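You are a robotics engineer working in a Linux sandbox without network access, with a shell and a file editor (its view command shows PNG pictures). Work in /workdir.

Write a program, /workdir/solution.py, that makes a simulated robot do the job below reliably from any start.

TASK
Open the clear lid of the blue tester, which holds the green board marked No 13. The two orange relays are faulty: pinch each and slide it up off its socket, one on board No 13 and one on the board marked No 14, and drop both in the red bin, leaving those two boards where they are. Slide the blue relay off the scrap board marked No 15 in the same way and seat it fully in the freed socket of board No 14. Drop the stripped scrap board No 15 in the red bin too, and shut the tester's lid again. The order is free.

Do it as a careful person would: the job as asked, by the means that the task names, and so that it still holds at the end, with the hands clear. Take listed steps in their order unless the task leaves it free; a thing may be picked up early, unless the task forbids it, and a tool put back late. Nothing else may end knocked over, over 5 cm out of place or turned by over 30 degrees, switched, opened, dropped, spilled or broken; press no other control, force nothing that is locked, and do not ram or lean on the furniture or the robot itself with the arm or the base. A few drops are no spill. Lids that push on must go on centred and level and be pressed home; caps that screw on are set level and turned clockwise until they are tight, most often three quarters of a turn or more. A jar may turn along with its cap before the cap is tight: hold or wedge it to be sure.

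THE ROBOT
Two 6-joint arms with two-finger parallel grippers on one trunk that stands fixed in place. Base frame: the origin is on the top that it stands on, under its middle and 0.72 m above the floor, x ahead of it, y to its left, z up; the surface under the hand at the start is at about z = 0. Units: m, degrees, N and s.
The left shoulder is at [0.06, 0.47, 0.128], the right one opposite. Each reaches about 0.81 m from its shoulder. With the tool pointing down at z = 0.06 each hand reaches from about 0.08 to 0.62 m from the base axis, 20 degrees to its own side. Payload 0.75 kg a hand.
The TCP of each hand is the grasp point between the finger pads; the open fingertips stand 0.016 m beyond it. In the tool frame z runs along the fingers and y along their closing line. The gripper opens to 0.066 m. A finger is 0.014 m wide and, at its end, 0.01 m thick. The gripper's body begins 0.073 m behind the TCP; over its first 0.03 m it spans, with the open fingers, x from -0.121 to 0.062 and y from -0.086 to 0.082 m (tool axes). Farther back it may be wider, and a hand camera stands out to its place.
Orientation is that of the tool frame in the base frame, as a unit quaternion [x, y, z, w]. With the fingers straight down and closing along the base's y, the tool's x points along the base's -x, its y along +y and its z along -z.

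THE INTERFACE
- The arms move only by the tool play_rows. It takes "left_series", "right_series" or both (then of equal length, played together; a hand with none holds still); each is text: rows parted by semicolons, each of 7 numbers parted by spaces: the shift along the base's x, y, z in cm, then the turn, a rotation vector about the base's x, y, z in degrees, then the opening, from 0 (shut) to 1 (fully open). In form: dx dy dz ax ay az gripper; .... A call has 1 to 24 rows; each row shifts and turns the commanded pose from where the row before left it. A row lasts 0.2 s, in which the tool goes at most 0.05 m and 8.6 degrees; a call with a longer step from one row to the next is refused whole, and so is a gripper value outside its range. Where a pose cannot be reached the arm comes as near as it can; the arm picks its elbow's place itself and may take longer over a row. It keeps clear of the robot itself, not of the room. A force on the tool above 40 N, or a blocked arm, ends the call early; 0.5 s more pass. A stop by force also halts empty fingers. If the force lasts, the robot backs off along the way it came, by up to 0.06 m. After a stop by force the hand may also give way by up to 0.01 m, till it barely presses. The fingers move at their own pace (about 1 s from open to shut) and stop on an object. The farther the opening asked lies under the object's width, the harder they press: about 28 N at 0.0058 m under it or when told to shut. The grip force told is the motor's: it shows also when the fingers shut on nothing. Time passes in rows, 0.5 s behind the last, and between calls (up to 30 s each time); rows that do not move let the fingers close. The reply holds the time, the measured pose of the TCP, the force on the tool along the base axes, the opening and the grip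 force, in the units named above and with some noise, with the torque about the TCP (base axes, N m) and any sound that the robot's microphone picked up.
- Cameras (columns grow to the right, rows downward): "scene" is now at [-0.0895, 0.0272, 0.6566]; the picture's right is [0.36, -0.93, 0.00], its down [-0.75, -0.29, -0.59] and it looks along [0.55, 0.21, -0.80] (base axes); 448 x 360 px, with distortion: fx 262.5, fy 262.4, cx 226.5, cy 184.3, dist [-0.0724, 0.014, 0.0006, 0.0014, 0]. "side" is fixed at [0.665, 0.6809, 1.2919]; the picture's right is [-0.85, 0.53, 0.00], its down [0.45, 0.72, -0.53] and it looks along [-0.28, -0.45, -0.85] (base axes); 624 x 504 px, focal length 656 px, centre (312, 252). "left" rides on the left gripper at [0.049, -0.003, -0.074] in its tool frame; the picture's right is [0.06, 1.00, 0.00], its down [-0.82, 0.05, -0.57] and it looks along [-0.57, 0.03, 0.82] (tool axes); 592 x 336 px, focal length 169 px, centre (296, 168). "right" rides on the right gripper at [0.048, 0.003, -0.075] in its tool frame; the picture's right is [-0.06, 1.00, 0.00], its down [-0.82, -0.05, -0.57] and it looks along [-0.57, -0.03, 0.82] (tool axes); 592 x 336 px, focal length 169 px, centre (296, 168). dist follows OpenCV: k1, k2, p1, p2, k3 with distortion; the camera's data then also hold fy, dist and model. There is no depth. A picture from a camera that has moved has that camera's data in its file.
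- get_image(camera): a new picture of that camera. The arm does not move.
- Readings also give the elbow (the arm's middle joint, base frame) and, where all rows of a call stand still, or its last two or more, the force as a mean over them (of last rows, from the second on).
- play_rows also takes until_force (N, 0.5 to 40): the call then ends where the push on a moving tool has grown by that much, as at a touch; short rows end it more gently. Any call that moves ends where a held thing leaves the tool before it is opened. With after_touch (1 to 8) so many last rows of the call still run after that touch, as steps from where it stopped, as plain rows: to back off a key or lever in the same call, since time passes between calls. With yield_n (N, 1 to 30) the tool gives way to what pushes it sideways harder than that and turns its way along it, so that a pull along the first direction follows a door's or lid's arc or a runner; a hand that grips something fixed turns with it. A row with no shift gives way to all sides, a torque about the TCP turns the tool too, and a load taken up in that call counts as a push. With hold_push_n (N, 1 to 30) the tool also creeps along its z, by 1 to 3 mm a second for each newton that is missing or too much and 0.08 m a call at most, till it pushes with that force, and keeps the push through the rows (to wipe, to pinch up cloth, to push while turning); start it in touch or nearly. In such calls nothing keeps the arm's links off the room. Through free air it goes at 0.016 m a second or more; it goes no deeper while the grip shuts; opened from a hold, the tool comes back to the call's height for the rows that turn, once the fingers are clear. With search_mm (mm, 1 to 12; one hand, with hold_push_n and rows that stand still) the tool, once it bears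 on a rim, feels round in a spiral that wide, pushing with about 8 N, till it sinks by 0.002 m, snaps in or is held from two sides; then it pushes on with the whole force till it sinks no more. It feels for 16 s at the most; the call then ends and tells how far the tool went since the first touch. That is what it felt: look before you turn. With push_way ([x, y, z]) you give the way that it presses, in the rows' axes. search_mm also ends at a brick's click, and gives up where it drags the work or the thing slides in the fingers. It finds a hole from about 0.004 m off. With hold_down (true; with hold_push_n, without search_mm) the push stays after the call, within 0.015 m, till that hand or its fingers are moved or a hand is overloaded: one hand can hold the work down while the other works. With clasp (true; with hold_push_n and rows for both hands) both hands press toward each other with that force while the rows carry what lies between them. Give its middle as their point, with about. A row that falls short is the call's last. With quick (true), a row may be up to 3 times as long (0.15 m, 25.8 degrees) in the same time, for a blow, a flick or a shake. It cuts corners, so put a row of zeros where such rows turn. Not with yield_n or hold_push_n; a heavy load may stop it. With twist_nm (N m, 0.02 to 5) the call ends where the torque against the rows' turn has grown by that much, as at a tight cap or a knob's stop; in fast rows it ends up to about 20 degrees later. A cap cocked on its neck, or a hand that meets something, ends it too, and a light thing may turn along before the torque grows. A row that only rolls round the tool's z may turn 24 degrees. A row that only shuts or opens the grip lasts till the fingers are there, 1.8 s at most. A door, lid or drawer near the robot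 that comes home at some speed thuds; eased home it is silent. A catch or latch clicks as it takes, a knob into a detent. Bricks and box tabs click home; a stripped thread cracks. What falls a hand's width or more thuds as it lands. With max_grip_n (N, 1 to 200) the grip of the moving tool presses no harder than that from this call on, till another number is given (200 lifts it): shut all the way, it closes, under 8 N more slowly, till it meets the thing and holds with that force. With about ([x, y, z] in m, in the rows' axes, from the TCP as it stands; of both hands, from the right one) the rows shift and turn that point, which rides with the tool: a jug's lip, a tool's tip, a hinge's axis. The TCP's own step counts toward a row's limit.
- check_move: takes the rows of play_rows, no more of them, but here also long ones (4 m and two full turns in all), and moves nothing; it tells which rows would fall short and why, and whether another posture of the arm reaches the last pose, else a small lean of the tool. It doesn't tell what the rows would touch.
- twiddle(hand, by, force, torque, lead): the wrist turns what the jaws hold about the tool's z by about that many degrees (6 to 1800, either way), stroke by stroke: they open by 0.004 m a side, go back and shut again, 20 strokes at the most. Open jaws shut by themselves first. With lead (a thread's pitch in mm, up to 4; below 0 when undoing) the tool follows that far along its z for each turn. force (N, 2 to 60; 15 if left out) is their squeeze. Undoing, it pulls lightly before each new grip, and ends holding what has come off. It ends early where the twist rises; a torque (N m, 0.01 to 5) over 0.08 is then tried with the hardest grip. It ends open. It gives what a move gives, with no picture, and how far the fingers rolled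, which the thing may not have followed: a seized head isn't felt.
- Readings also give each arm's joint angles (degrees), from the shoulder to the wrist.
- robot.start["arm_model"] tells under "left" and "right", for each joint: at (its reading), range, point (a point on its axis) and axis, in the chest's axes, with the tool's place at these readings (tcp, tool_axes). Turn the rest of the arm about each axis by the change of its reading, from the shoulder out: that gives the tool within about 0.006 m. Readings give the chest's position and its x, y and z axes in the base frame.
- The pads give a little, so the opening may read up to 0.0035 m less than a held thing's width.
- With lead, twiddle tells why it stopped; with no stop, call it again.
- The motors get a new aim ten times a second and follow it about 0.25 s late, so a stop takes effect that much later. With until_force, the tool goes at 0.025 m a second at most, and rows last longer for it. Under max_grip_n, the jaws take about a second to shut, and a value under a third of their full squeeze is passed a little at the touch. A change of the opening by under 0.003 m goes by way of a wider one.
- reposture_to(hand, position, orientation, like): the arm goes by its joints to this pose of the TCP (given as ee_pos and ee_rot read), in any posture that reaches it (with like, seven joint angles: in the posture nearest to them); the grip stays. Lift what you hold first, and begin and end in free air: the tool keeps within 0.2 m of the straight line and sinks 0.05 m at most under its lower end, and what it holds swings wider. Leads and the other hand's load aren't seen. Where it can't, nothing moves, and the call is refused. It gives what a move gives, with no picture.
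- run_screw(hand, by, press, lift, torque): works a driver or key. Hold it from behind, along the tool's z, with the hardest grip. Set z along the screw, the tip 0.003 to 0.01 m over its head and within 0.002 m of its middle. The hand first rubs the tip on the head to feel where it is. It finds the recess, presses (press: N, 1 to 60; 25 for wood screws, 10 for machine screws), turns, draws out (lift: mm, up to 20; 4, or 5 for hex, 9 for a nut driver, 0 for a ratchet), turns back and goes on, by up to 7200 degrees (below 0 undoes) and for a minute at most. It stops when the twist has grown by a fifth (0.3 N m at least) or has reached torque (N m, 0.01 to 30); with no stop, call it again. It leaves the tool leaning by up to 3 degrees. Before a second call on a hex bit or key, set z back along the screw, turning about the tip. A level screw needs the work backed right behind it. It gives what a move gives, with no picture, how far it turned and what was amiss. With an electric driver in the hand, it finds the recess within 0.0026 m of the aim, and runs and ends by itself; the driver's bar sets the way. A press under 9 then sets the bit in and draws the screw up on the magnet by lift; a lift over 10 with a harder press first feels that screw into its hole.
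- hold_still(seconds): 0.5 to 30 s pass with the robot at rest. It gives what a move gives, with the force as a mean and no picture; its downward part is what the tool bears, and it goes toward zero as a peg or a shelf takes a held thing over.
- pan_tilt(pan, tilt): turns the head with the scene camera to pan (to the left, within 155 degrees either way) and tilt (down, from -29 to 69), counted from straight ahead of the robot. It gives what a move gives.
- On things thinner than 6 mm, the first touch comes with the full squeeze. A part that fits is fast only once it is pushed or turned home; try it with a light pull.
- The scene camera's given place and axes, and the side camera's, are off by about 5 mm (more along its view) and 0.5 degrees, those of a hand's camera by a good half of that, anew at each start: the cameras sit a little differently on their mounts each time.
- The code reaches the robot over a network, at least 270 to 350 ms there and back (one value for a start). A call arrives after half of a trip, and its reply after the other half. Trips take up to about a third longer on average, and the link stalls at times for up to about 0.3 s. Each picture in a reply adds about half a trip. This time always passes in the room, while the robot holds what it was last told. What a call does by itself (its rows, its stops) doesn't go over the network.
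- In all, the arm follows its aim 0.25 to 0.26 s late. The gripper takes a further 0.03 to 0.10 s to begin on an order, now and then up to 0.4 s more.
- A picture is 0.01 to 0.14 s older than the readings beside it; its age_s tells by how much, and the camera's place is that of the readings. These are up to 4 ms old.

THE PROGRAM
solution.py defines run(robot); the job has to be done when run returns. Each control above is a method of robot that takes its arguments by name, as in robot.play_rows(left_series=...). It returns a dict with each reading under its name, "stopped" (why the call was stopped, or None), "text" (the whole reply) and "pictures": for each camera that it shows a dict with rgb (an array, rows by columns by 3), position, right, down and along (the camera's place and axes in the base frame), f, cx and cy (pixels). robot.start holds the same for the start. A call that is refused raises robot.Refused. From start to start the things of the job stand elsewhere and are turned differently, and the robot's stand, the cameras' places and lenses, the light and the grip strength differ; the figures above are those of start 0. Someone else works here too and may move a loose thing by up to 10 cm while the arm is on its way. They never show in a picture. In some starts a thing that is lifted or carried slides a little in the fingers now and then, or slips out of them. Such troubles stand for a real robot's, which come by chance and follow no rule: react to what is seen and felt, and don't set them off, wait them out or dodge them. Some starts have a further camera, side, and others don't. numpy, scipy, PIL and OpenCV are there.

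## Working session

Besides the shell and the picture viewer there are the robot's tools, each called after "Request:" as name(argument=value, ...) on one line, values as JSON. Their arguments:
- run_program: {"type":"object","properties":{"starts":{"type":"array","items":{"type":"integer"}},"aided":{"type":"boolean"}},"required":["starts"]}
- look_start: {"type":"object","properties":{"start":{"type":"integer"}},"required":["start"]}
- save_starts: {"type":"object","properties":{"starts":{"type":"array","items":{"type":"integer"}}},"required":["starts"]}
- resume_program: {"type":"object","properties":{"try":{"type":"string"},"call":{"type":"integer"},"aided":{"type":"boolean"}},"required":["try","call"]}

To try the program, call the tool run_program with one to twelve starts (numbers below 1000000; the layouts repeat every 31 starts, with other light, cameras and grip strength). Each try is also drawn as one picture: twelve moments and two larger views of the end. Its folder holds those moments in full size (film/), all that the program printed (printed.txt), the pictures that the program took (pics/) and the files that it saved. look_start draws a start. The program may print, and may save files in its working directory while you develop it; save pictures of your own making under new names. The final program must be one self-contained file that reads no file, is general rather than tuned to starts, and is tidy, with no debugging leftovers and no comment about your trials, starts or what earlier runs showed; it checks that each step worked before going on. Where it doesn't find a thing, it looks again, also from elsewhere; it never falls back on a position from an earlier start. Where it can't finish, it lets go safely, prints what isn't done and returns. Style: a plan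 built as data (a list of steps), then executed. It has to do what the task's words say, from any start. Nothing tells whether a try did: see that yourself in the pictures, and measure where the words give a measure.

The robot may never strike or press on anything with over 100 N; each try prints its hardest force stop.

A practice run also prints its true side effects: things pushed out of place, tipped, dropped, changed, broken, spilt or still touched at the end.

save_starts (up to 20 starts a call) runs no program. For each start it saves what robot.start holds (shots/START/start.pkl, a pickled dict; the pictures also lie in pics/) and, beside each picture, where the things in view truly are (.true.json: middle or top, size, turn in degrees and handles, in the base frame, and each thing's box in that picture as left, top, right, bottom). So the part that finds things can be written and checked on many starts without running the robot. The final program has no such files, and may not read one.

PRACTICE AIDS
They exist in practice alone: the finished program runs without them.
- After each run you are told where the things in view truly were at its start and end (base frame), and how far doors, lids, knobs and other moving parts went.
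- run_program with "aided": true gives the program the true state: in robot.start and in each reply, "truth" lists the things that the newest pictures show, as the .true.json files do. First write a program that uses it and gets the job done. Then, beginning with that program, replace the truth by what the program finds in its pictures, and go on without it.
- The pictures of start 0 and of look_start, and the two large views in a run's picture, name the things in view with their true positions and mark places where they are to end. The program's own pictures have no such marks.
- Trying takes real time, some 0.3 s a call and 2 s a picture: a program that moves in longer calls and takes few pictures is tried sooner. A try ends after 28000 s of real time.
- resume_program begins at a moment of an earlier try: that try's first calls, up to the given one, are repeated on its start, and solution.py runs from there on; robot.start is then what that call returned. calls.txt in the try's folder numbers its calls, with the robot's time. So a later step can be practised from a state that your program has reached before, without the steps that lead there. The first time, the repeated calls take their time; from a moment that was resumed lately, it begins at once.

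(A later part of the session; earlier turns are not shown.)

Request:
run_program(starts=[0,1,7,13], aided=true)

```text
start 0: the program ran to its end; ended at 657 s after 290 calls; force stops 0; side effects: none; picture: runs/026_start0/film.png
truly, at the start (base frame, m): tester lid middle [0.386, 0.42, 0.089], turned to -0.0 degrees (shut 0.0, open 85.0); relay middle [0.392, 0.472, 0.069], turned -90.0 degrees; reject bin middle [0.317, -0.035, 0.063], turned 85.0 degrees; relay middle [0.222, 0.202, 0.017], turned -90.0 degrees; relay middle [0.382, 0.202, 0.017], turned -90.0 degrees; relay socket of board No 14 top [0.222, 0.202, 0.002], turned -90.0 degrees; circuit board middle [0.38, 0.15, 0.01], turned -90.0 degrees; lid middle [0.43, -0.47, 0.236], turned -90.0 degrees; deionised water bottle middle [0.43, -0.47, 0.122], turned -90.0 degrees; antistatic brush middle [0.27, -0.5, 0.018], turned -90.0 degrees; tester power switch middle [0.267, 0.335, 0.071], turned to 0.0 degrees (shut 0.0, open 90.0); tester start button middle [0.267, 0.385, 0.061], slid to -0.0 (shut 0.0, open 0.004); spare gripper jaw middle [0.26, -0.41, 0.006], turned -90.0 degrees; circuit board middle [0.435, -0.66, 0.064], turned -90.0 degrees; circuit board middle [0.39, 0.42, 0.062], turned -90.0 degrees; stock bin middle [0.315, -0.245, 0.063], turned -90.0 degrees
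truly, at the end (base frame, m): tester lid middle [0.386, 0.42, 0.089], turned to -0.0 degrees (shut 0.0, open 85.0); relay middle [0.392, 0.472, 0.069], turned -90.0 degrees; reject bin middle [0.317, -0.035, 0.063], turned 85.0 degrees; relay middle [0.261, -0.058, 0.019], turned -50.0 degrees; relay middle [0.221, 0.201, 0.017], turned -90.0 degrees; relay socket of board No 14 top [0.221, 0.202, 0.002], turned -90.0 degrees; circuit board middle [0.38, 0.149, 0.01], turned -90.0 degrees; lid middle [0.43, -0.47, 0.236], turned -90.0 degrees; tester power switch middle [0.267, 0.335, 0.071], turned to 0.0 degrees (shut 0.0, open 90.0); tester start button middle [0.267, 0.385, 0.061], slid to -0.0 (shut 0.0, open 0.004); deionised water bottle middle [0.43, -0.47, 0.122], turned -90.0 degrees; antistatic brush middle [0.27, -0.5, 0.018], turned -90.0 degrees; circuit board middle [0.39, 0.42, 0.062], turned -90.0 degrees; board tester middle [0.355, 0.42, 0.035], turned -90.0 degrees; spare gripper jaw middle [0.26, -0.41, 0.006], turned -90.0 degrees; circuit board middle [0.219, 0.15, 0.01], turned -90.0 degrees
truly, parts that move: tester lid turns from 0 (shut) to 85 (open) degrees: -0 at the start, -0 to -0 on the way, -0 at the end; tester power switch turns from 0 (shut) to 90 (open) degrees: 0 at the start, 0 to 0 on the way, 0 at the end; tester start button slides from 0 (shut) to 4 (open) mm: -0 at the start, -0 to -0 on the way, -0 at the end
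#56 set down at [157.2 274.3  85. ]
#78   setback: the arm fell short of its aim
#85 set down at [156.1 274.   77.7]
#106   setback: the arm fell short of its aim
#114 set down at [154.3 274.1  77.1]
#136   setback: the arm fell short of its aim
#144 set down at [172.8 272.5  78.9]
#167 set down at [123.1 273.4  67. ]
#195 set down at [119.8 273.8  67.7]
#220 set down at [121.8 272.7  66.6]
#245 set down at [120.5 274.4  63.9]
#289 All done.

start 1: the program ran to its end; ended at 458 s after 201 calls; force stops 0; side effects: none; picture: runs/026_start1/film.png
truly, at the start (base frame, m): tester lid middle [0.386, 0.37, 0.089], turned to -0.0 degrees (shut 0.0, open 85.0); relay middle [0.392, 0.422, 0.069], turned -90.0 degrees; reject bin middle [0.335, -0.09, 0.063], turned 100.0 degrees; relay middle [0.222, 0.152, 0.017], turned -90.0 degrees; relay middle [0.382, 0.152, 0.017], turned -90.0 degrees; relay socket of board No 14 top [0.222, 0.152, 0.002], turned -90.0 degrees; circuit board middle [0.38, 0.1, 0.01], turned -90.0 degrees; lid middle [0.43, -0.52, 0.236], turned -90.0 degrees; deionised water bottle middle [0.43, -0.52, 0.122], turned -90.0 degrees; tester power switch middle [0.267, 0.285, 0.071], turned to 0.0 degrees (shut 0.0, open 90.0); tester start button middle [0.267, 0.335, 0.061], slid to -0.0 (shut 0.0, open 0.004); circuit board middle [0.39, 0.37, 0.062], turned -90.0 degrees; board tester middle [0.355, 0.37, 0.035], turned -90.0 degrees; antistatic brush middle [0.27, -0.55, 0.018], turned -90.0 degrees; spare gripper jaw middle [0.26, -0.46, 0.006], turned -90.0 degrees; stock bin middle [0.315, -0.295, 0.063], turned -90.0 degrees
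truly, at the end (base frame, m): tester lid middle [0.386, 0.37, 0.089], turned to -0.0 degrees (shut 0.0, open 85.0); relay middle [0.392, 0.422, 0.069], turned -90.0 degrees; reject bin middle [0.335, -0.09, 0.063], turned 100.0 degrees; relay middle [0.319, -0.076, 0.02], turned 159.0 degrees; relay middle [0.223, 0.151, 0.017], turned -90.0 degrees; relay socket of board No 14 top [0.222, 0.151, 0.002], turned -90.0 degrees; circuit board middle [0.38, 0.099, 0.01], turned -90.0 degrees; lid middle [0.43, -0.52, 0.236], turned -90.0 degrees; tester power switch middle [0.267, 0.285, 0.071], turned to 0.0 degrees (shut 0.0, open 90.0); tester start button middle [0.267, 0.335, 0.061], slid to -0.0 (shut 0.0, open 0.004); deionised water bottle middle [0.43, -0.52, 0.122], turned -90.0 degrees; circuit board middle [0.39, 0.37, 0.062], turned -90.0 degrees; board tester middle [0.355, 0.37, 0.035], turned -90.0 degrees; antistatic brush middle [0.27, -0.55, 0.018], turned -90.0 degrees; spare gripper jaw middle [0.26, -0.46, 0.006], turned -90.0 degrees; stock bin middle [0.315, -0.295, 0.063], turned -90.0 degrees
truly, parts that move: tester lid turns from 0 (shut) to 85 (open) degrees: -0 at the start, -0 to -0 on the way, -0 at the end; tester power switch turns from 0 (shut) to 90 (open) degrees: 0 at the start, 0 to 0 on the way, 0 at the end; tester start button slides from 0 (shut) to 4 (open) mm: -0 at the start, -0 to -0 on the way, -0 at the end
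#58 set down at [159.8 229.8  84. ]
#83 set down at [102.6 229.4  70.7]
#110 set down at [101.9 229.5  72.2]
#134 set down at [103.5 228.7  69.7]
#158 set down at [102.7 228.4  70.3]
#201 All done.

start 7: the program ran to its end; ended at 450 s after 198 calls; force stops 0; side effects: none; picture: runs/026_start7/film.png
truly, at the start (base frame, m): tester lid middle [0.386, 0.42, 0.089], turned to -0.0 degrees (shut 0.0, open 85.0); relay middle [0.392, 0.472, 0.069], turned -90.0 degrees; reject bin middle [0.221, -0.049, 0.063], turned 74.0 degrees; relay middle [0.222, 0.202, 0.017], turned -90.0 degrees; relay middle [0.382, 0.202, 0.017], turned -90.0 degrees; relay socket of board No 14 top [0.222, 0.202, 0.002], turned -90.0 degrees; circuit board middle [0.38, 0.15, 0.01], turned -90.0 degrees; lid middle [0.43, -0.47, 0.236], turned -90.0 degrees; deionised water bottle middle [0.43, -0.47, 0.122], turned -90.0 degrees; tester start button middle [0.267, 0.385, 0.061], slid to -0.0 (shut 0.0, open 0.004); tester power switch middle [0.267, 0.335, 0.071], turned to 0.0 degrees (shut 0.0, open 90.0); antistatic brush middle [0.27, -0.5, 0.018], turned -90.0 degrees; circuit board middle [0.39, 0.42, 0.062], turned -90.0 degrees; spare gripper jaw middle [0.26, -0.41, 0.006], turned -90.0 degrees; board tester middle [0.355, 0.42, 0.035], turned -90.0 degrees; circuit board middle [0.435, -0.66, 0.064], turned -90.0 degrees
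truly, at the end (base frame, m): tester lid middle [0.386, 0.42, 0.089], turned to -0.0 degrees (shut 0.0, open 85.0); relay middle [0.392, 0.472, 0.069], turned -90.0 degrees; reject bin middle [0.221, -0.049, 0.063], turned 74.0 degrees; relay middle [0.178, -0.04, 0.019], turned -90.0 degrees; relay middle [0.222, 0.201, 0.017], turned -90.0 degrees; relay socket of board No 14 top [0.222, 0.202, 0.002], turned -90.0 degrees; circuit board middle [0.38, 0.151, 0.01], turned -90.0 degrees; lid middle [0.43, -0.47, 0.236], turned -90.0 degrees; tester power switch middle [0.267, 0.335, 0.071], turned to 0.0 degrees (shut 0.0, open 90.0); tester start button middle [0.267, 0.385, 0.061], slid to -0.0 (shut 0.0, open 0.004); deionised water bottle middle [0.43, -0.47, 0.122], turned -90.0 degrees; antistatic brush middle [0.27, -0.5, 0.018], turned -90.0 degrees; circuit board middle [0.39, 0.42, 0.062], turned -90.0 degrees; board tester middle [0.355, 0.42, 0.035], turned -90.0 degrees; spare gripper jaw middle [0.26, -0.41, 0.006], turned -90.0 degrees; circuit board middle [0.22, 0.15, 0.01], turned -90.0 degrees
truly, parts that move: tester lid turns from 0 (shut) to 85 (open) degrees: -0 at the start, -0 to -0 on the way, -0 at the end; tester start button slides from 0 (shut) to 4 (open) mm: -0 at the start, -0 to -0 on the way, -0 at the end; tester power switch turns from 0 (shut) to 90 (open) degrees: 0 at the start, 0 to 0 on the way, 0 at the end; loader magazine door turns from 0 (shut) to 90 (open) degrees: 0 at the start, 0 to 0 on the way, 0 at the end
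#56 set down at [419.   49.7  71. ]
#80 set down at [123.1 242.7  74.4]
#108 set down at [120.2 273.7  66.7]
#133 set down at [121.6 273.6  69.3]
#159 set down at [123.2 274.5  69.8]
#198 All done.

start 13: the program ran to its end; ended at 1116 s after 459 calls; force stops 0; side effects: blue relay was dropped, not set down; picture: runs/026_start13/film.png
truly, at the start (base frame, m): tester lid middle [0.386, 0.42, 0.089], turned to -0.0 degrees (shut 0.0, open 85.0); relay middle [0.392, 0.472, 0.069], turned -90.0 degrees; reject bin middle [0.235, -0.061, 0.063], turned 91.0 degrees; relay middle [0.222, 0.202, 0.017], turned -90.0 degrees; relay middle [0.382, 0.202, 0.017], turned -90.0 degrees; relay socket of board No 14 top [0.222, 0.202, 0.002], turned -90.0 degrees; circuit board middle [0.38, 0.15, 0.01], turned -90.0 degrees; lid middle [0.43, -0.47, 0.236], turned -90.0 degrees; deionised water bottle middle [0.43, -0.47, 0.122], turned -90.0 degrees; tester start button middle [0.267, 0.385, 0.061], slid to -0.0 (shut 0.0, open 0.004); tester power switch middle [0.267, 0.335, 0.071], turned to 0.0 degrees (shut 0.0, open 90.0); circuit board middle [0.39, 0.42, 0.062], turned -90.0 degrees; board tester middle [0.355, 0.42, 0.035], turned -90.0 degrees; antistatic brush middle [0.27, -0.5, 0.018], turned -90.0 degrees; spare gripper jaw middle [0.26, -0.41, 0.006], turned -90.0 degrees; circuit board middle [0.435, -0.66, 0.064], turned -90.0 degrees
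truly, at the end (base frame, m): tester lid middle [0.386, 0.42, 0.089], turned to -0.0 degrees (shut 0.0, open 85.0); relay middle [0.392, 0.472, 0.069], turned -90.0 degrees; reject bin middle [0.235, -0.061, 0.063], turned 91.0 degrees; relay middle [0.193, -0.062, 0.019], turned -89.0 degrees; relay middle [0.143, 0.28, 0.016], turned -50.0 degrees; relay socket of board No 14 top [0.222, 0.201, 0.002], turned -90.0 degrees; circuit board middle [0.38, 0.149, 0.01], turned -90.0 degrees; lid middle [0.43, -0.47, 0.236], turned -90.0 degrees; tester power switch middle [0.267, 0.335, 0.071], turned to 0.0 degrees (shut 0.0, open 90.0); tester start button middle [0.267, 0.385, 0.061], slid to -0.0 (shut 0.0, open 0.004); deionised water bottle middle [0.43, -0.47, 0.122], turned -90.0 degrees; antistatic brush middle [0.27, -0.5, 0.018], turned -90.0 degrees; circuit board middle [0.39, 0.42, 0.062], turned -90.0 degrees; board tester middle [0.355, 0.42, 0.035], turned -90.0 degrees; spare gripper jaw middle [0.26, -0.41, 0.006], turned -90.0 degrees; circuit board middle [0.22, 0.149, 0.01], turned -90.0 degrees
truly, parts that move: tester lid turns from 0 (shut) to 85 (open) degrees: -0 at the start, -0 to -0 on the way, -0 at the end; tester start button slides from 0 (shut) to 4 (open) mm: -0 at the start, -0 to -0 on the way, -0 at the end; tester power switch turns from 0 (shut) to 90 (open) degrees: 0 at the start, 0 to 0 on the way, 0 at the end; loader magazine door turns from 0 (shut) to 90 (open) degrees: 0 at the start, 0 to 0 on the way, 0 at the end
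#53   setback: stopped in row 12 (left hand): the held thing left the tool; the commanded pose is now the measured
#81 set down at [120.7 273.8  66. ]
#105   setback: stopped in row 19 (left hand): the held thing left the tool; the commanded pose is now the measured
#137   setback: the arm fell short of its aim
#147 set down at [139.4 261.1  81.9]
#147   setback: the blue relay's label does not show
#177   setback: the arm fell short of its aim
#187 set down at [421.6  82.7  72.3]
#187   setback: the blue relay's label does not show
#222   setback: the arm fell short of its aim
#231 set down at [141.7 266.3  85.3]
#231   setback: the blue relay's label does not show
#261   setback: the arm fell short of its aim
#269 set down at [157.2 273.7  79.5]
#295   setback: the arm fell short of its aim
#304 set down at [139.1 261.9  82.8]
#304   setback: the blue relay's label does not show
#334   setback: the arm fell short of its aim
#344 set down at [418.2  80.2  71.7]
#344   setback: the blue relay's label does not show
#377   setback: the arm fell short of its aim
#386 set down at [204.  222.2  93.6]
#386   setback: the blue relay's label does not show
#418 set down at [101.1 272.6  71.6]
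#441   setback: the arm fell short of its aim
#451 set down at [138.3 258.1  80. ]
#451   setback: the blue relay's label does not show
#456 Not done: seat the blue relay on board No 14; see that the blue relay is still seated
```

```bash
cd /workdir; ls; wc -l src/*.py; cat src/a_head.py
```

```text
body.py
explib.py
explib2.py
pics
runs
shots
solution.py
src
src_v1
src_v2
src_v3
start0
tools
view
   89 src/a_head.py
  404 src/b_vision.py
  176 src/c_arm.py
  653 src/d_job.py
   43 src/z_dev.py
   38 src/z_drop.py
   34 src/z_exp.py
   12 src/z_roll.py
 1449 total
"""Relay repair at the tester bench, done with the left arm.

Lengths are in metres, angles in degrees and poses are 4x4 matrices in the base frame. The scene
camera tells roughly where things lie; the hand camera measures each one just before it is touched.
"""
import itertools
from contextlib import suppress

import cv2
import numpy as np
from scipy.ndimage import binary_erosion, binary_fill_holes, map_coordinates
from scipy.spatial import cKDTree
from scipy.spatial.transform import Rotation

# Shapes. A board's frame lies under its middle, with y along it toward the relay's socket.
BOARD_HALF = np.array([0.059, 0.079])
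BOARD_TOP = 0.0016
BOARD_DOTS = 0.001 * np.array([
    (-34.3, 58.4), (-41.2, 45.8), (1.8, 24.7), (37.2, 22.9), (34.5, 21.5), (-25.4, 20.9),
    (26.5, 19.1), (-31.6, 16.4), (0.4, 15.5), (-17.4, 14.6), (22.1, 14.0), (-11.8, 12.3),
    (-53.9, 12.0), (15.2, 11.6), (36.1, 11.1), (-6.2, 5.6), (-6.9, 2.3), (10.9, -0.2),
    (-10.5, -0.6), (17.1, -0.7), (5.3, -7.6), (-19.5, -9.4), (-11.6, -9.5), (-53.0, -9.7),
    (22.1, -10.7), (15.3, -11.2), (3.8, -12.5), (-0.8, -16.6), (8.8, -17.3), (-51.3, -17.7),
    (-26.0, -18.6), (-3.0, -20.0), (23.6, -22.5), (16.0, -24.6), (42.3, -29.1), (30.4, -30.9),
    (-19.2, -31.0), (14.0, -32.1), (25.2, -32.7), (-16.7, -34.1), (32.7, -34.3), (41.6, -34.3),
    (29.1, -39.1), (-18.6, -39.7), (-50.7, -39.8), (12.2, -40.2), (-26.0, -41.5), (-10.5, -41.7),
    (21.9, -41.8), (-35.2, -42.1), (47.7, -45.1), (-1.1, -45.7), (-50.2, -47.4), (-25.6, -49.7),
    (-37.4, -50.3), (14.8, -50.3), (4.6, -50.9), (-14.5, -51.4), (24.7, -51.7), (40.9, -52.2),
    (-47.6, -56.3), (26.7, -61.0), (35.0, -61.8), (17.4, -62.4), (-3.9, -62.8), (-35.8, -63.6),
    (42.7, -64.3), (-28.3, -64.7), (-11.8, -66.5), (-53.9, -68.3), (26.5, -71.4), (-21.5, -71.8),
    (46.2, -72.3), (-35.4, -72.9), (-45.9, -74.1), (-3.3, -75.4), (-28.1, -75.4), (6.9, -76.0)])
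BOARD_PADS = np.array([(-0.055, -0.075), (-0.055, 0.075), (0.055, -0.075), (0.055, 0.075)])
CAPACITORS = [(-0.044, 0.0045, 0.022), (-0.044, -0.025, 0.022), (0.039, -0.012, 0.022)]
CAPACITOR_HALF = np.array([0.007, 0.007, 0.011])
SOCKET_DEPTH = 0.006
CORNERS = np.array(list(itertools.product((-1, 1), repeat=3)))
RELAY_HALF = np.array([0.025, 0.016, 0.015])
RELAY_SEAT = np.array([0.002, 0.052, 0.0166])
RELAY = [CORNERS * RELAY_HALF]
RELAY_FOOT = RELAY[0][::2]
RELAY_LABEL = np.stack(np.mgrid[-42:43, -26:27, 30:31], -1)[:, :, 0] * 0.0005
BIN_HALF, BIN_RIM = np.array([0.1175, 0.075]), 0.125
BIN = [CORNERS * half + middle for half, middle in (
    ((0.1175, 0.075, 0.0325), (0, 0, 0.0325)), ((0.002, 0.075, 0.0625), (-0.1155, 0, 0.0625)),
    ((0.1175, 0.002, 0.0625), (0, -0.073, 0.0625)), ((0.1175, 0.002, 0.0625), (0, 0.073, 0.0625)))]
BIN_MOUTH = [np.array([(x, y, z) for x, z in ((-0.1175, 0.125), (0.1175, 0.125), (0.1175, 0.065))
                       for y in (-0.075, 0.075)])]

# The tester, in the frame of the board that it holds.
CRADLE_HEIGHT = 0.052
HINGE = np.array([0.081, 0.0, 0.012])
BAR, BAR_HALF = np.array([-0.063, 0.0, 0.080]), 0.03
LID_OPEN = 83

# The gripper, in the tool's frame.
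JAW_SPAN, PAD_MIDDLE = 0.066, 0.004
OPEN_FINGERS = [np.array([(0.0091, 0.033, 0.0155), (-0.0006, 0.033, 0.0153), (-0.006, 0.033, -0.0195),
                          (0.0145, 0.0475, -0.0095)]) * (1, side, 1) for side in (-1, 1)]

# Boxes (lowest corner, highest corner) round things, for keeping clear of them.
FINGER_BOXES = [((-0.003, 0, 0), (0.011, 0.01, 0.016)), ((-0.007, 0, -0.025), (0.018, 0.02, 0)),
                ((-0.02, 0, -0.073), (0.028, 0.042, -0.025))]
PALM_BOXES = [((-0.035, -0.086, -0.11), (0.035, 0.086, -0.073)), ((-0.121, -0.025, -0.11), (0.07, 0.025, -0.073))]
BENCH_BOX = ((-2, -2, -1), (2, 2, 0))
SHOULDER_BOX = ((-0.2, -0.1, -0.13), (0.1, 0.1, 0.06))
BOARD_BOX = ((*-BOARD_HALF, 0), (*BOARD_HALF, BOARD_TOP))
CAPACITOR_BOXES = [((-0.051, -0.032, 0), (-0.037, 0.012, 0.024)), ((0.033, -0.018, 0), (0.045, 0.008, 0.024))]
RELAY_BOX = (-RELAY_HALF, RELAY_HALF)
TESTER_BOXES = [((-0.16, -0.115, -0.052), (0.09, 0.115, 0.001)), ((-0.145, -0.107, 0), (-0.1, -0.013, 0.032))]
LID_BOXES = [((-0.024, -0.105, -0.079), (0.144, 0.105, -0.02)), ((-0.005, -0.04, -0.02), (0.005, 0.04, 0.005))]
BIN_BOX = ((*-BIN_HALF - 0.005, 0), (*BIN_HALF + 0.005, BIN_RIM + 0.012))
MARGIN = 0.012
TRAVEL_HEIGHT, CARRY_HEIGHT = 0.19, 0.068
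# How far a gripped thing is lifted straight up, and how far it may slide down in the fingers.
LIFT, SAG = 0.04, 0.012
# Where, off the socket's middle as seen, the relay is dipped in turn.
PROBES = 0.0011 * np.array([(0, 0), (0, 0), (0, 1), (0, -1), (1, 0), (-1, 0), (1, 1), (-1, -1), (1, -1), (-1, 1),
                            (0, 0), (0, 2), (0, -2), (2, 0), (-2, 0)])
JOINT_ROOM = (4, 4, 4, 22, 4, 22)

# The part of the bench within the left arm's reach, a place clear of it, and places from which to search it.
WORK_MIDDLE, WORK_HALF = np.array([0.33, 0.25]), (0.25, 0.45)
ASIDE = (0.22, 0.3, 0.3)
LOOKOUTS = [(x, y) for y in (0.15, 0.3, 0.45, 0.0) for x in (0.22, 0.35)]
# Spots on which a thing may be put down, and the room that it needs there to be gripped again.
SPOTS = np.mgrid[0.14:0.45:0.02, 0.05:0.35:0.015, 0:1].reshape(3, -1).T
ELBOW_ROOM = ((-0.035, -0.04, 0), (0.025, 0.04, 0.03))

TRIES = 8
```

```bash
cd /workdir; cat src/c_arm.py
```

```text
# ---------------------------------------------------------------- the arm

class Setback(Exception):
    """A step did not go as planned; it may be tried again."""


class Impasse(Setback):
    """A step cannot be done, and trying again will not help."""


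class Arm:
    """The left arm, steered in true poses despite its soft joints and its offset readings."""

    def __init__(self, robot):
        self.robot = robot
        model, chest = robot.start["arm_model"]["left"], np.array(robot.start["chest position"])
        self.real = norm(model["axis"], axis=1) > 0.5
        self.axes = np.array(model["axis"])[self.real]
        self.axes /= norm(self.axes, axis=1, keepdims=True)
        self.points = np.array(model["point"])[self.real] + chest
        self.low, self.high = np.array(model["range"])[self.real].T
        self.home_joints = np.array(model["at"])[self.real]
        self.home = frame(model["tcp"] + chest,
                          Rotation.from_matrix(np.transpose(model["tool_axes"])).as_rotvec(degrees=True))
        # By how much each joint's command must lead it when it turns forward (row 0) or back (row 1).
        self.lead = np.array([[0.15, 0.0, 0.05, 0.15, 0.2, 0.2], [-0.15, -1.7, -0.75, -0.15, -0.2, -0.3]])
        # What the readings lack of the true pose, as last seen.
        self.tilt, self.rise = np.eye(3), 0.0
        self.jaws, self.command = 1.0, None
        self.note(robot.start)

    def note(self, reply):
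        self.read = frame(reply["left_ee_pos"], Rotation.from_quat(reply["left_ee_rot"]).as_rotvec(degrees=True))
        self.angles, self.opening = list(reply["left_joint angles"]), reply["left_opening"]
        return reply

    @property
    def tool(self):
        pose = moved(self.read, (0, 0, self.rise))
        pose[:3, :3] = self.tilt @ pose[:3, :3]
        return pose

    def as_read(self, tool):
        pose = moved(tool, (0, 0, -self.rise))
        pose[:3, :3] = self.tilt.T @ pose[:3, :3]
        return pose

    def forward(self, joints):
        """The tool's pose at these joint angles, and how it changes with each (per radian)."""
        pose, axes, points = np.eye(4), [], []
        for axis, point, change in zip(self.axes, self.points, joints - self.home_joints):
            axes.append(pose[:3, :3] @ axis)
            points.append(placed(pose, point))
            pose = pose @ frame(point, axis * change) @ frame(-point)
        pose = pose @ self.home
        return pose, np.hstack([np.cross(axes, pose[:3, 3] - np.array(points)), axes]).T

    def solve(self, goal, joints):
        """The joint angles near these that give a pose."""
        for _ in range(30):
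            pose, slope = self.forward(joints)
            error = np.r_[goal[:3, 3] - pose[:3, 3], np.radians(turn_of(goal @ inv(pose)))]
            if norm(error) < 1e-5:
                return joints
            change = np.degrees(np.linalg.solve(slope.T @ slope + 1e-6 * np.eye(6), slope.T @ error))
            joints = joints + change * min(1, 15 / np.abs(change).max())
        raise Setback("a pose is out of reach")

    def route(self, tools, step):
        """The joint angles on the straight way from here through these poses."""
        path = [self.solve(self.read, np.array(self.angles)[self.real])]
        for pose in between([self.read, *map(self.as_read, tools)], step):
            path.append(self.solve(pose, path[-1]))

    def strain(self, *tools):
        """By how many degrees the way through these poses comes too near a joint's end or flips the wrist."""
        try:
            path = self.route(tools, 0.03)
        except Setback:
            return np.inf
        excess = (np.maximum(self.low - path, path - self.high) + JOINT_ROOM).max(1).clip(0)
        return max(excess.max() - excess[0], excess[-1], np.abs(np.diff(path, axis=0)).max() - 25)

    def eased(self, tool):
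        """The pose, with the wrist tipped toward the shoulder as far as it takes to reach it."""
        shoulder, elbow, wrist = self.points[[1, 2, 4]]
        reach = norm(elbow - shoulder) + norm(wrist - elbow) - 0.02
        axis = np.cross((0, 0, 1), shoulder - tool[:3, 3])
        for lean in range(0, 50, 2):
            tipped = frame(tool[:3, 3], lean * axis / norm(axis)) @ moved(tool, -tool[:3, 3])
            if norm(placed(self.as_read(tipped) @ inv(self.home), wrist) - shoulder) < reach:
                break
        return tipped

    def raised(self, tool, height=TRAVEL_HEIGHT):
        return self.eased(moved(tool, (0, 0, max(0, height - tool[2, 3]))))

    def fingers(self, jaws):
        """Solids that make up the fingers, in the tool's frame."""
        return [(lattice(box) + (0, jaws * JAW_SPAN / 2, 0)) * (1, side, 1) for box in FINGER_BOXES for side in (-1, 1)]

    def body(self, jaws):
        """Points of the gripper, in the tool's frame."""
        return np.vstack([*self.fingers(jaws), lattice(*PALM_BOXES)])

    def play(self, commands, **options):
        """Sends commanded poses as rows."""
        commands = list(between([self.command, *commands], 0.045))
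        for start in range(0, len(commands), 24):
            rows, last, self.command = [], self.command, None
            for command in commands[start:start + 24]:
                row = [*(100 * (command - last)[:3, 3]), *turn_of(command @ inv(last)), self.jaws]
                rows.append(" ".join(f"{value:.4f}" for value in row))
                last = command
            reply = self.note(self.robot.play_rows(left_series="; ".join(rows), **options))
            if reply["stopped"]:
                raise Setback(reply["stopped"])
            if "out of reach" in reply["text"] or apart(self.read, last)[0] > 0.05:
                raise Setback("the arm fell short of its aim")
            self.command = last
            if self.jaws == 0 and self.empty:
                raise Setback("the fingers are empty")

    @property
    def empty(self):
        return self.opening < 0.004

    def anchor(self, anew=False):
        """Rows are relative, so the commanded pose must be known exactly: sets it if it isn't, or anew."""
        if anew or self.command is None:
            here = self.read if self.command is None else self.command
            with suppress(self.robot.Refused):
                self.note(self.robot.reposture_to(hand="left", position=here[:3, 3].tolist(), like=self.angles,
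                                                  orientation=Rotation.from_matrix(here[:3, :3]).as_quat().tolist()))
            self.command = here

    def glide(self, *tools, step=0.03, free=True):
        """Moves straight through these poses. Free of contact, it learns the leads from where it ends."""
        self.anchor()
        path = self.route(tools, step)
        if (np.maximum(self.low - path, path - self.high)[1:] > 0).any():
            raise Setback("a joint would pass its end")
        ways = np.clip(np.diff(path, axis=0) / 0.03, -1, 1)
        middle, half = self.lead.mean(0), (self.lead[0] - self.lead[1]) / 2
        aims = [path[0] + ways[0] * half, *(path[1:] + ways * half), *[path[-1] + ways[-1] * half] * 2, path[-1]]
        self.play([self.forward(aim + middle)[0] for aim in aims])
        if free:
            short = np.clip(path[-1] - self.solve(self.read, path[-1]), -1, 1)
            self.lead += 0.6 * short * [ways[-1] == 1, ways[-1] == -1]
            self.lead = np.array([self.lead.max(0).clip(-0.8, 0.8), self.lead.min(0).clip(-3.5, 0.3)])

    def settle(self, tool, within=0.0015, step=0.01):
        """Goes to a pose and corrects until the readings agree with it."""
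        for _ in range(4):
            self.glide(tool, step=step)
            distance, angle = apart(self.tool, tool)
            if distance < within and angle < 1:
                return

    def way_to(self, tool, height=TRAVEL_HEIGHT):
        """Poses that lead up, across and down to this one, unwinding the wrist on the way if need be."""
        start, end = self.raised(self.tool, height), self.raised(tool, height)
        unwound = self.eased(pointing((start + end)[:3, 3] / 2, spin=-45))
        return min([start, end, self.eased(tool)], [start, unwound, end, self.eased(tool)],
                   key=lambda way: self.strain(*way))

    def travel(self, tool, height=TRAVEL_HEIGHT):
        self.glide(*self.way_to(tool, height))

    def grip(self, jaws, force=200):
        self.anchor()
        self.jaws = jaws
        self.play([self.command] * 2, max_grip_n=force)
```

```bash
cd /workdir; sed -n 1,330p src/d_job.py
```

```text
# ---------------------------------------------------------------- what is known of the bench

HALF_TURN = frame(turn=(0, 0, 180))


def tipped_grips(thing, grips, spin, best_lean=0):
    """Grips in a thing's frame, each also leaned and turned half round; those near this spin and lean first."""
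    wanted = pointing((0, 0, 0), spin=spin)[:3, 0]
    found = []
    for (rank, grip), lean, twin in itertools.product(enumerate(grips), (0, -15, 15, -27, 27, -38), (0, 180)):
        leaned = frame((-0.01 * np.sin(np.radians(lean)), 0, 0), (0, lean, 0))
        grip = grip @ frame(turn=(0, 0, twin)) @ leaned @ frame((-PAD_MIDDLE, 0, 0))
        found.append((20 * rank + abs(lean - best_lean) - 40 * ((thing @ grip)[:3, 0] @ wanted), grip))
    return [grip for _, grip in sorted(found, key=lambda item: item[0])]


def relay_grips(relay, axes=(1, 2, 0), best_lean=0):
    """Grips from above on a relay that close along those of these axes that lie nearly level."""
    grips = []
    for closing in relay[:3, list(axes)].T:
        if abs(closing[2]) < 0.5:
            across = np.cross(closing, (0, 0, -1)) / np.hypot(*closing[:2])
            grip = relay.copy()
            grip[:3, :3] = np.column_stack([across, closing, np.cross(across, closing)])
            grips.append(backed(inv(relay) @ grip, np.abs(grip[:3, 2] @ relay[:3, :3]) @ RELAY_HALF - 0.002))
    return tipped_grips(relay, grips, 0, best_lean)


def bar_grip(tester, angle):
    place = placed(inv(tester) @ lid_pose(tester, angle), (0, 0, 0))
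    return backed(tester @ pointing(place, lean=-15 + 22 * angle / LID_OPEN, spin=90), 0.004)


class Bench:
    """Where things are, and the ways of finding that out."""

    def __init__(self, robot):
        self.robot, self.arm = robot, Arm(robot)
        self.mount = inv(self.arm.read) @ View(robot.start["pictures"]["left"]).camera
        self.boards, self.lid = {}, 0.0
        self.sockets = {13: "orange", 14: "orange", 15: "blue"}
        self.bin, self.bin_from_head, self.bin_pixels = None, None, None
        self.label = None
        # The carried thing's pose in the tool's frame, and its box.
        self.hold, self.load = None, None

    def seat(self, number):
        return self.boards[number] @ frame(RELAY_SEAT)

    def blocks(self):
        """All that the hand must keep clear of."""
        blocks = [(np.eye(4), BENCH_BOX), (frame(self.arm.points[1]), SHOULDER_BOX), (self.bin, BIN_BOX)]
        blocks += itertools.product(self.boards.values(), [BOARD_BOX, *CAPACITOR_BOXES])
        blocks += [(self.seat(number), RELAY_BOX) for number in self.sockets]
        blocks += [(self.boards[13], box) for box in TESTER_BOXES]
        return blocks + [(lid_pose(self.boards[13], self.lid), box) for box in LID_BOXES]

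    def cleared(self, tool, body):
        """A pose of the tool, raised until these points in its frame are clear of everything."""
        blocks = self.blocks()
        poses = (self.arm.eased(moved(tool, (0, 0, lift))) for lift in np.arange(0, 0.3, 0.005))
        return next((pose for pose in poses if not crowding(placed(pose, body), blocks)), self.arm.raised(tool))

    def in_bin(self, pose):
        place = placed(inv(self.bin), pose[:3, 3])
        return (np.abs(place) < (*BIN_HALF, 0.09)).all()

    def hand_view(self, shots=1):
        """The hand camera's view; the mean of several shots has less grain."""
        pictures = [self.robot.get_image(camera="left")["pictures"]["left"] for _ in range(shots)]
        view = View({**pictures[-1], "rgb": np.mean([picture["rgb"] for picture in pictures], 0)})
        view.camera = self.arm.tool @ self.mount
        return view

    def head_view(self):
        return View(self.robot.get_image(camera="scene")["pictures"]["scene"])

    def look_around(self, likely):
        """Views of the hand camera: from above the places that likely(head's view) gives, then all over."""
        self.arm.glide(self.arm.raised(self.arm.tool))
        for x, y in [*likely(self.head_view()), *LOOKOUTS]:
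            self.arm.travel(pointing((np.clip(x + 0.01, 0.18, 0.36), y, 0.21)), min(self.arm.tool[2, 3], 0.29))
            yield self.hand_view(shots=2)

    def note_board(self, number, view, pose):
        """Notes a board's pose. Those that stay put lie level, so they also correct the arm's readings."""
        if number != 15:
            tcp = self.arm.tool[:3, 3]
            fix = frame(tcp, np.degrees(np.cross(pose[:3, 2], (0, 0, 1)))) @ frame(-tcp)
            rise = (CRADLE_HEIGHT if number == 13 else 0) - (fix @ pose)[2, 3]
            self.arm.tilt, self.arm.rise = fix[:3, :3] @ self.arm.tilt, self.arm.rise + rise
            view.camera, pose = (moved(fix, (0, 0, rise)) @ seen for seen in (view.camera, pose))
        self.boards[number] = pose

    def socket_holds(self, view, board):
        """The colour of the relay in a board's socket, or None."""
        mask = silhouette(view, RELAY, board @ frame(RELAY_SEAT)) > 0
        for colour in ("orange", "blue"):
            if (tint(view.rgb[mask], colour) > 0).sum() > 0.25 * mask.sum():
                return colour
        return None

    def identify(self, view, pose, sought):
        """A board's number, by the tester that holds it, else by its relay, else by its place."""
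        if abs(pose[2, 3] - CRADLE_HEIGHT) < 0.025 and apart(pose, self.boards.get(13, pose))[0] < 0.12:
            return 13
        holds = self.socket_holds(view, pose)
        by_relay = [number for number in (14, 15) if holds and self.sockets.get(number) == holds]
        by_place = [number for number, known in self.boards.items() if np.less(apart(pose, known), (0.03, 12)).all()]
        return (by_relay + by_place + [sought if sought in self.boards and sought != 13 else None])[0]

    def search(self, number):
        """Looks for a board anew."""
        def likely(view):
            others = [pose[:2, 3] for other, pose in self.boards.items() if other != number]
            last = [self.boards[number][:2, 3]] if number in self.boards else []
            return last + [place for place in green_places(view, 0.02)
                           if all(norm(place - other) > 0.06 for other in others + last)]

        for view in self.look_around(likely):
            for z in (0, CRADLE_HEIGHT):
                for place in green_places(view, z):
                    if norm(place - self.arm.tool[:2, 3]) < 0.12:
                        pose = fit_board(view, frame((*place, z)), reach=0.045, turn=180)
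                        found = None if pose is None else self.identify(view, pose, number)
                        if found:
                            self.note_board(found, view, pose)
                        if found == number:
                            return
        raise Setback(f"board No {number} was not found")

    def measure(self, number):
        """Measures a board from where the hand is; gives the view and whether the board showed in it."""
        for shots in (1, 4):
            view = self.hand_view(shots)
            pose = fit_board(view, self.boards[number])
            if pose is not None:
                self.note_board(number, view, pose)
                break
        return view, pose is not None

    def sight(self, number):
        """Measures a board that must show from here; gives the view."""
        view, showed = self.measure(number)
        if not showed:
            self.search(number)
            raise Setback(f"board No {number} did not show where it was last seen")
        return view

    def see_lid(self):
        """Measures the lid's angle, and leaves the hand before its handle."""
        for seen_from_above in (False, True, True):
            self.arm.travel(backed(bar_grip(self.boards[13], self.lid), 0.06))
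            view, showed = self.measure(13)
            angle, expected = fit_lid(view, self.boards[13], self.lid), self.lid
            if angle is not None and (showed or seen_from_above):
                self.lid = angle
                if abs(angle - expected) < 10:
                    return
            self.arm.glide(self.above_lid())
            angle = fit_lid(self.sight(13), self.boards[13], self.lid)
            self.lid = self.lid if angle is None else angle
        raise Setback("the lid's handle was not found")

    def above_lid(self):
        return pointing(placed(self.boards[13], (-0.03, 0, 0.235)), spin=90)

    def behind_hand(self, view):
        """The pixels that the fingers and what they carry may hide."""
        shape = self.arm.fingers(self.arm.opening / JAW_SPAN)
        if self.hold is not None:
            shape.append(placed(self.hold, lattice(self.load)))
        return grown(silhouette(view, shape, self.arm.tool), 5)

    def watch_bin(self):
        """Tells whether the bin looks moved to the head camera, and finds it anew if so."""
        def reddish(view):
            return np.maximum(tint(view.rgb, "red"), tint(view.rgb, "orange")) > 0

        view = self.head_view()
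        if self.bin is not None:
            near = grown(silhouette(view, BIN, self.bin_from_head), 10) & ~self.behind_hand(view)
            if binary_erosion(near & (reddish(view) != self.bin_pixels), np.ones((3, 3))).sum() < 40:
                return False
        pose = find_bin(view)
        for pan in (0, -25, 20):
            if pose is None:
                self.arm.travel(pointing(ASIDE))
                self.robot.pan_tilt(pan=pan, tilt=55)
                view = self.head_view()
                pose = find_bin(view)
        if pose is None:
            raise Setback("the red bin was not found")
        self.bin = pose if self.bin is None else self.bin @ inv(self.bin_from_head) @ pose
        self.bin_from_head, self.bin_pixels = pose, reddish(view)
        return True

    def along_bin(self, place):
        """A pose in the bin's frame, turned so that its x points away from the robot."""
        return self.bin @ (np.eye(4) if self.bin[0, 0] > 0 else HALF_TURN) @ frame(place)

    def see_bin(self):
        """Measures the bin with the hand camera above it; gives the view."""
        view = self.hand_view()
        score = np.where(self.behind_hand(view), np.nan, coloured(view, "red"))
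        pose, share = fit_outline(view, score, BIN, self.bin, (0.02, 0.02, 0.003, 0.7, 0.7, 4), (36, 20, 10, 4, 2))
        if share > 0.5:
            self.bin = frame((*pose[:2, 3], 0), (0, 0, heading(pose)))
        return view

    def area_in_bin(self, colour):
        """How much of the bin's floor shows this colour, in square metres."""
        step, covered = 0.002, False
        for x in (-0.03, -0.1):
            self.arm.travel(self.along_bin((x, 0.03, 0)) @ pointing((0, 0, 0.2), spin=-90))
            image, _ = self.see_bin().flat(self.bin @ frame((0, 0, 0.02)), BIN_HALF, step)
            covered |= tint(image, colour) > 0
        return covered.sum() * step ** 2

    def astray(self, view, colour):
        """A score that is 1 where this colour shows, but not in the bin nor in a socket known to hold it."""
        score = coloured(view, colour)
        score[silhouette(view, BIN_MOUTH, self.bin) > 0] = 0
        for number in self.sockets:
            if self.sockets[number] == colour:
                score[silhouette(view, [1.3 * RELAY[0]], self.seat(number)) > 0] = 0
        return solid(score)

    def rested(self, view, relay, colour):
        """A relay's pose, slid along the line of sight until it lies on the bench or (if orange) the tester."""
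        low, high = TESTER_BOXES[0]
        place = placed(inv(self.boards[13]), relay[:3, 3])
        on_tester = colour == "orange" and (np.less(low, place) & np.less(place, high))[:2].all()
        gap = placed(relay, RELAY[0])[:, 2].min() - CRADLE_HEIGHT * on_tester
        sight = relay[:3, 3] - view.camera[:3, 3]
        return moved(relay, sight / sight[2] * (np.clip(gap, -0.003, 0.008) - gap))

    def loose_relays(self, view, colour, slack):
        """The poses of the relays that seem to lie outside the bin, with at most this slack in their distance."""
        for seen in find_relays(view, self.astray(view, colour)):
            relay = self.rested(view, seen, colour)
            if apart(relay, seen)[0] < slack and not self.in_bin(relay):
                yield relay

    def view_from_above(self, thing, height):
        above = self.cleared(pointing(thing[:3, 3] + (-0.005, 0, height)), self.arm.body(1.0))
        self.arm.travel(above, height=0 if apart(above, self.arm.tool)[0] < 0.05 else TRAVEL_HEIGHT)
        return self.hand_view()

    def find_stray(self, colour):
        """The pose of a relay that lies loose, or None."""
        def likely(view):
            here = self.arm.tool[:2, 3]
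            places = [view.on_level(middle, 0.04)[:2] for _, middle in patches(self.astray(view, colour), 25)]
            places = sorted((place for place in places if (np.abs(place - WORK_MIDDLE) < WORK_HALF).all()),
                            key=lambda place: norm(place - here))
            return [here, *places[:3]]

        self.arm.grip(1.0)
        for view in self.look_around(likely):
            tried = []
            for relay in self.loose_relays(view, colour, 0.04):
                if all(apart(relay, other)[0] > 0.04 for other in tried):
                    tried.append(relay)
                    for pose in self.loose_relays(self.view_from_above(relay, 0.11), colour, 0.015):
                        return pose
        return None

    def blue_relay(self, view, guess):
        """The blue relay's exact pose if it shows its label about there, either way round, or None."""
        outlined, _ = fit_outline(view, coloured(view, "blue"), RELAY, guess,
                                  (0.008, 0.003, 0.008, 2, 5, 2), (16, 10, 5, 2.5))
        for start, twin in itertools.product((guess, outlined), (np.eye(4), HALF_TURN)):
            pose = fit_label(view, self.label, start @ twin)
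            if pose is not None:
                return pose
        return None


# ---------------------------------------------------------------- the steps

class Job(Bench):
    """Each step goes on from whatever state it finds, so it can be run again after a setback."""

    def __init__(self, robot):
        super().__init__(robot)
        self.binned, self.upset = 0.0, False
        self.probes = itertools.cycle(PROBES)

    # ---- handling

    def pick(self, pose, grips, half, locate, box):
        """Lifts a thing by a part of this half size, with the clearest of these grips.

        locate(last pose) measures the thing on the way, and box is the room that it takes up.
        """
        arm, blocks = self.arm, self.blocks()

        def width(grip):
            return 2 * np.abs(grip[:3, 1]) @ half

        def jaws(grip):
            return min(1.0, (width(grip) + 0.024) / JAW_SPAN)

        def cramped(grip):
            sweep = np.vstack([arm.body(jaws(grip)) - (0, 0, back) for back in (0, 0.03, 0.06)])
            return round(crowding(placed(pose @ grip, sweep), blocks) / 0.005)

        for _ in range(3):
            grip = next((grip for grip in sorted(grips, key=cramped)[:16]
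                         if not arm.strain(*arm.way_to(backed(pose @ grip, 0.06)), pose @ grip)), None)
            if grip is None or cramped(grip) > 8:
                raise Setback("there is no room or reach for a grip")
            arm.travel(backed(pose @ grip, 0.06))
            arm.grip(jaws(grip))
            for distance in (0.025, 0):
                pose, last, blocks = locate(pose), pose, self.blocks()
                if not np.less(apart(pose, last), (0.025, 25)).all():
                    break
                arm.settle(backed(pose @ grip, distance), within=0.003 if distance else 0.0015)
            else:
                break
        else:
            raise Setback("the thing does not stay where it was seen")
        for distance in (0.003, 0.006, 0.02):
            arm.grip(0.0)
            if arm.opening < width(grip) + 0.003:
                break
```

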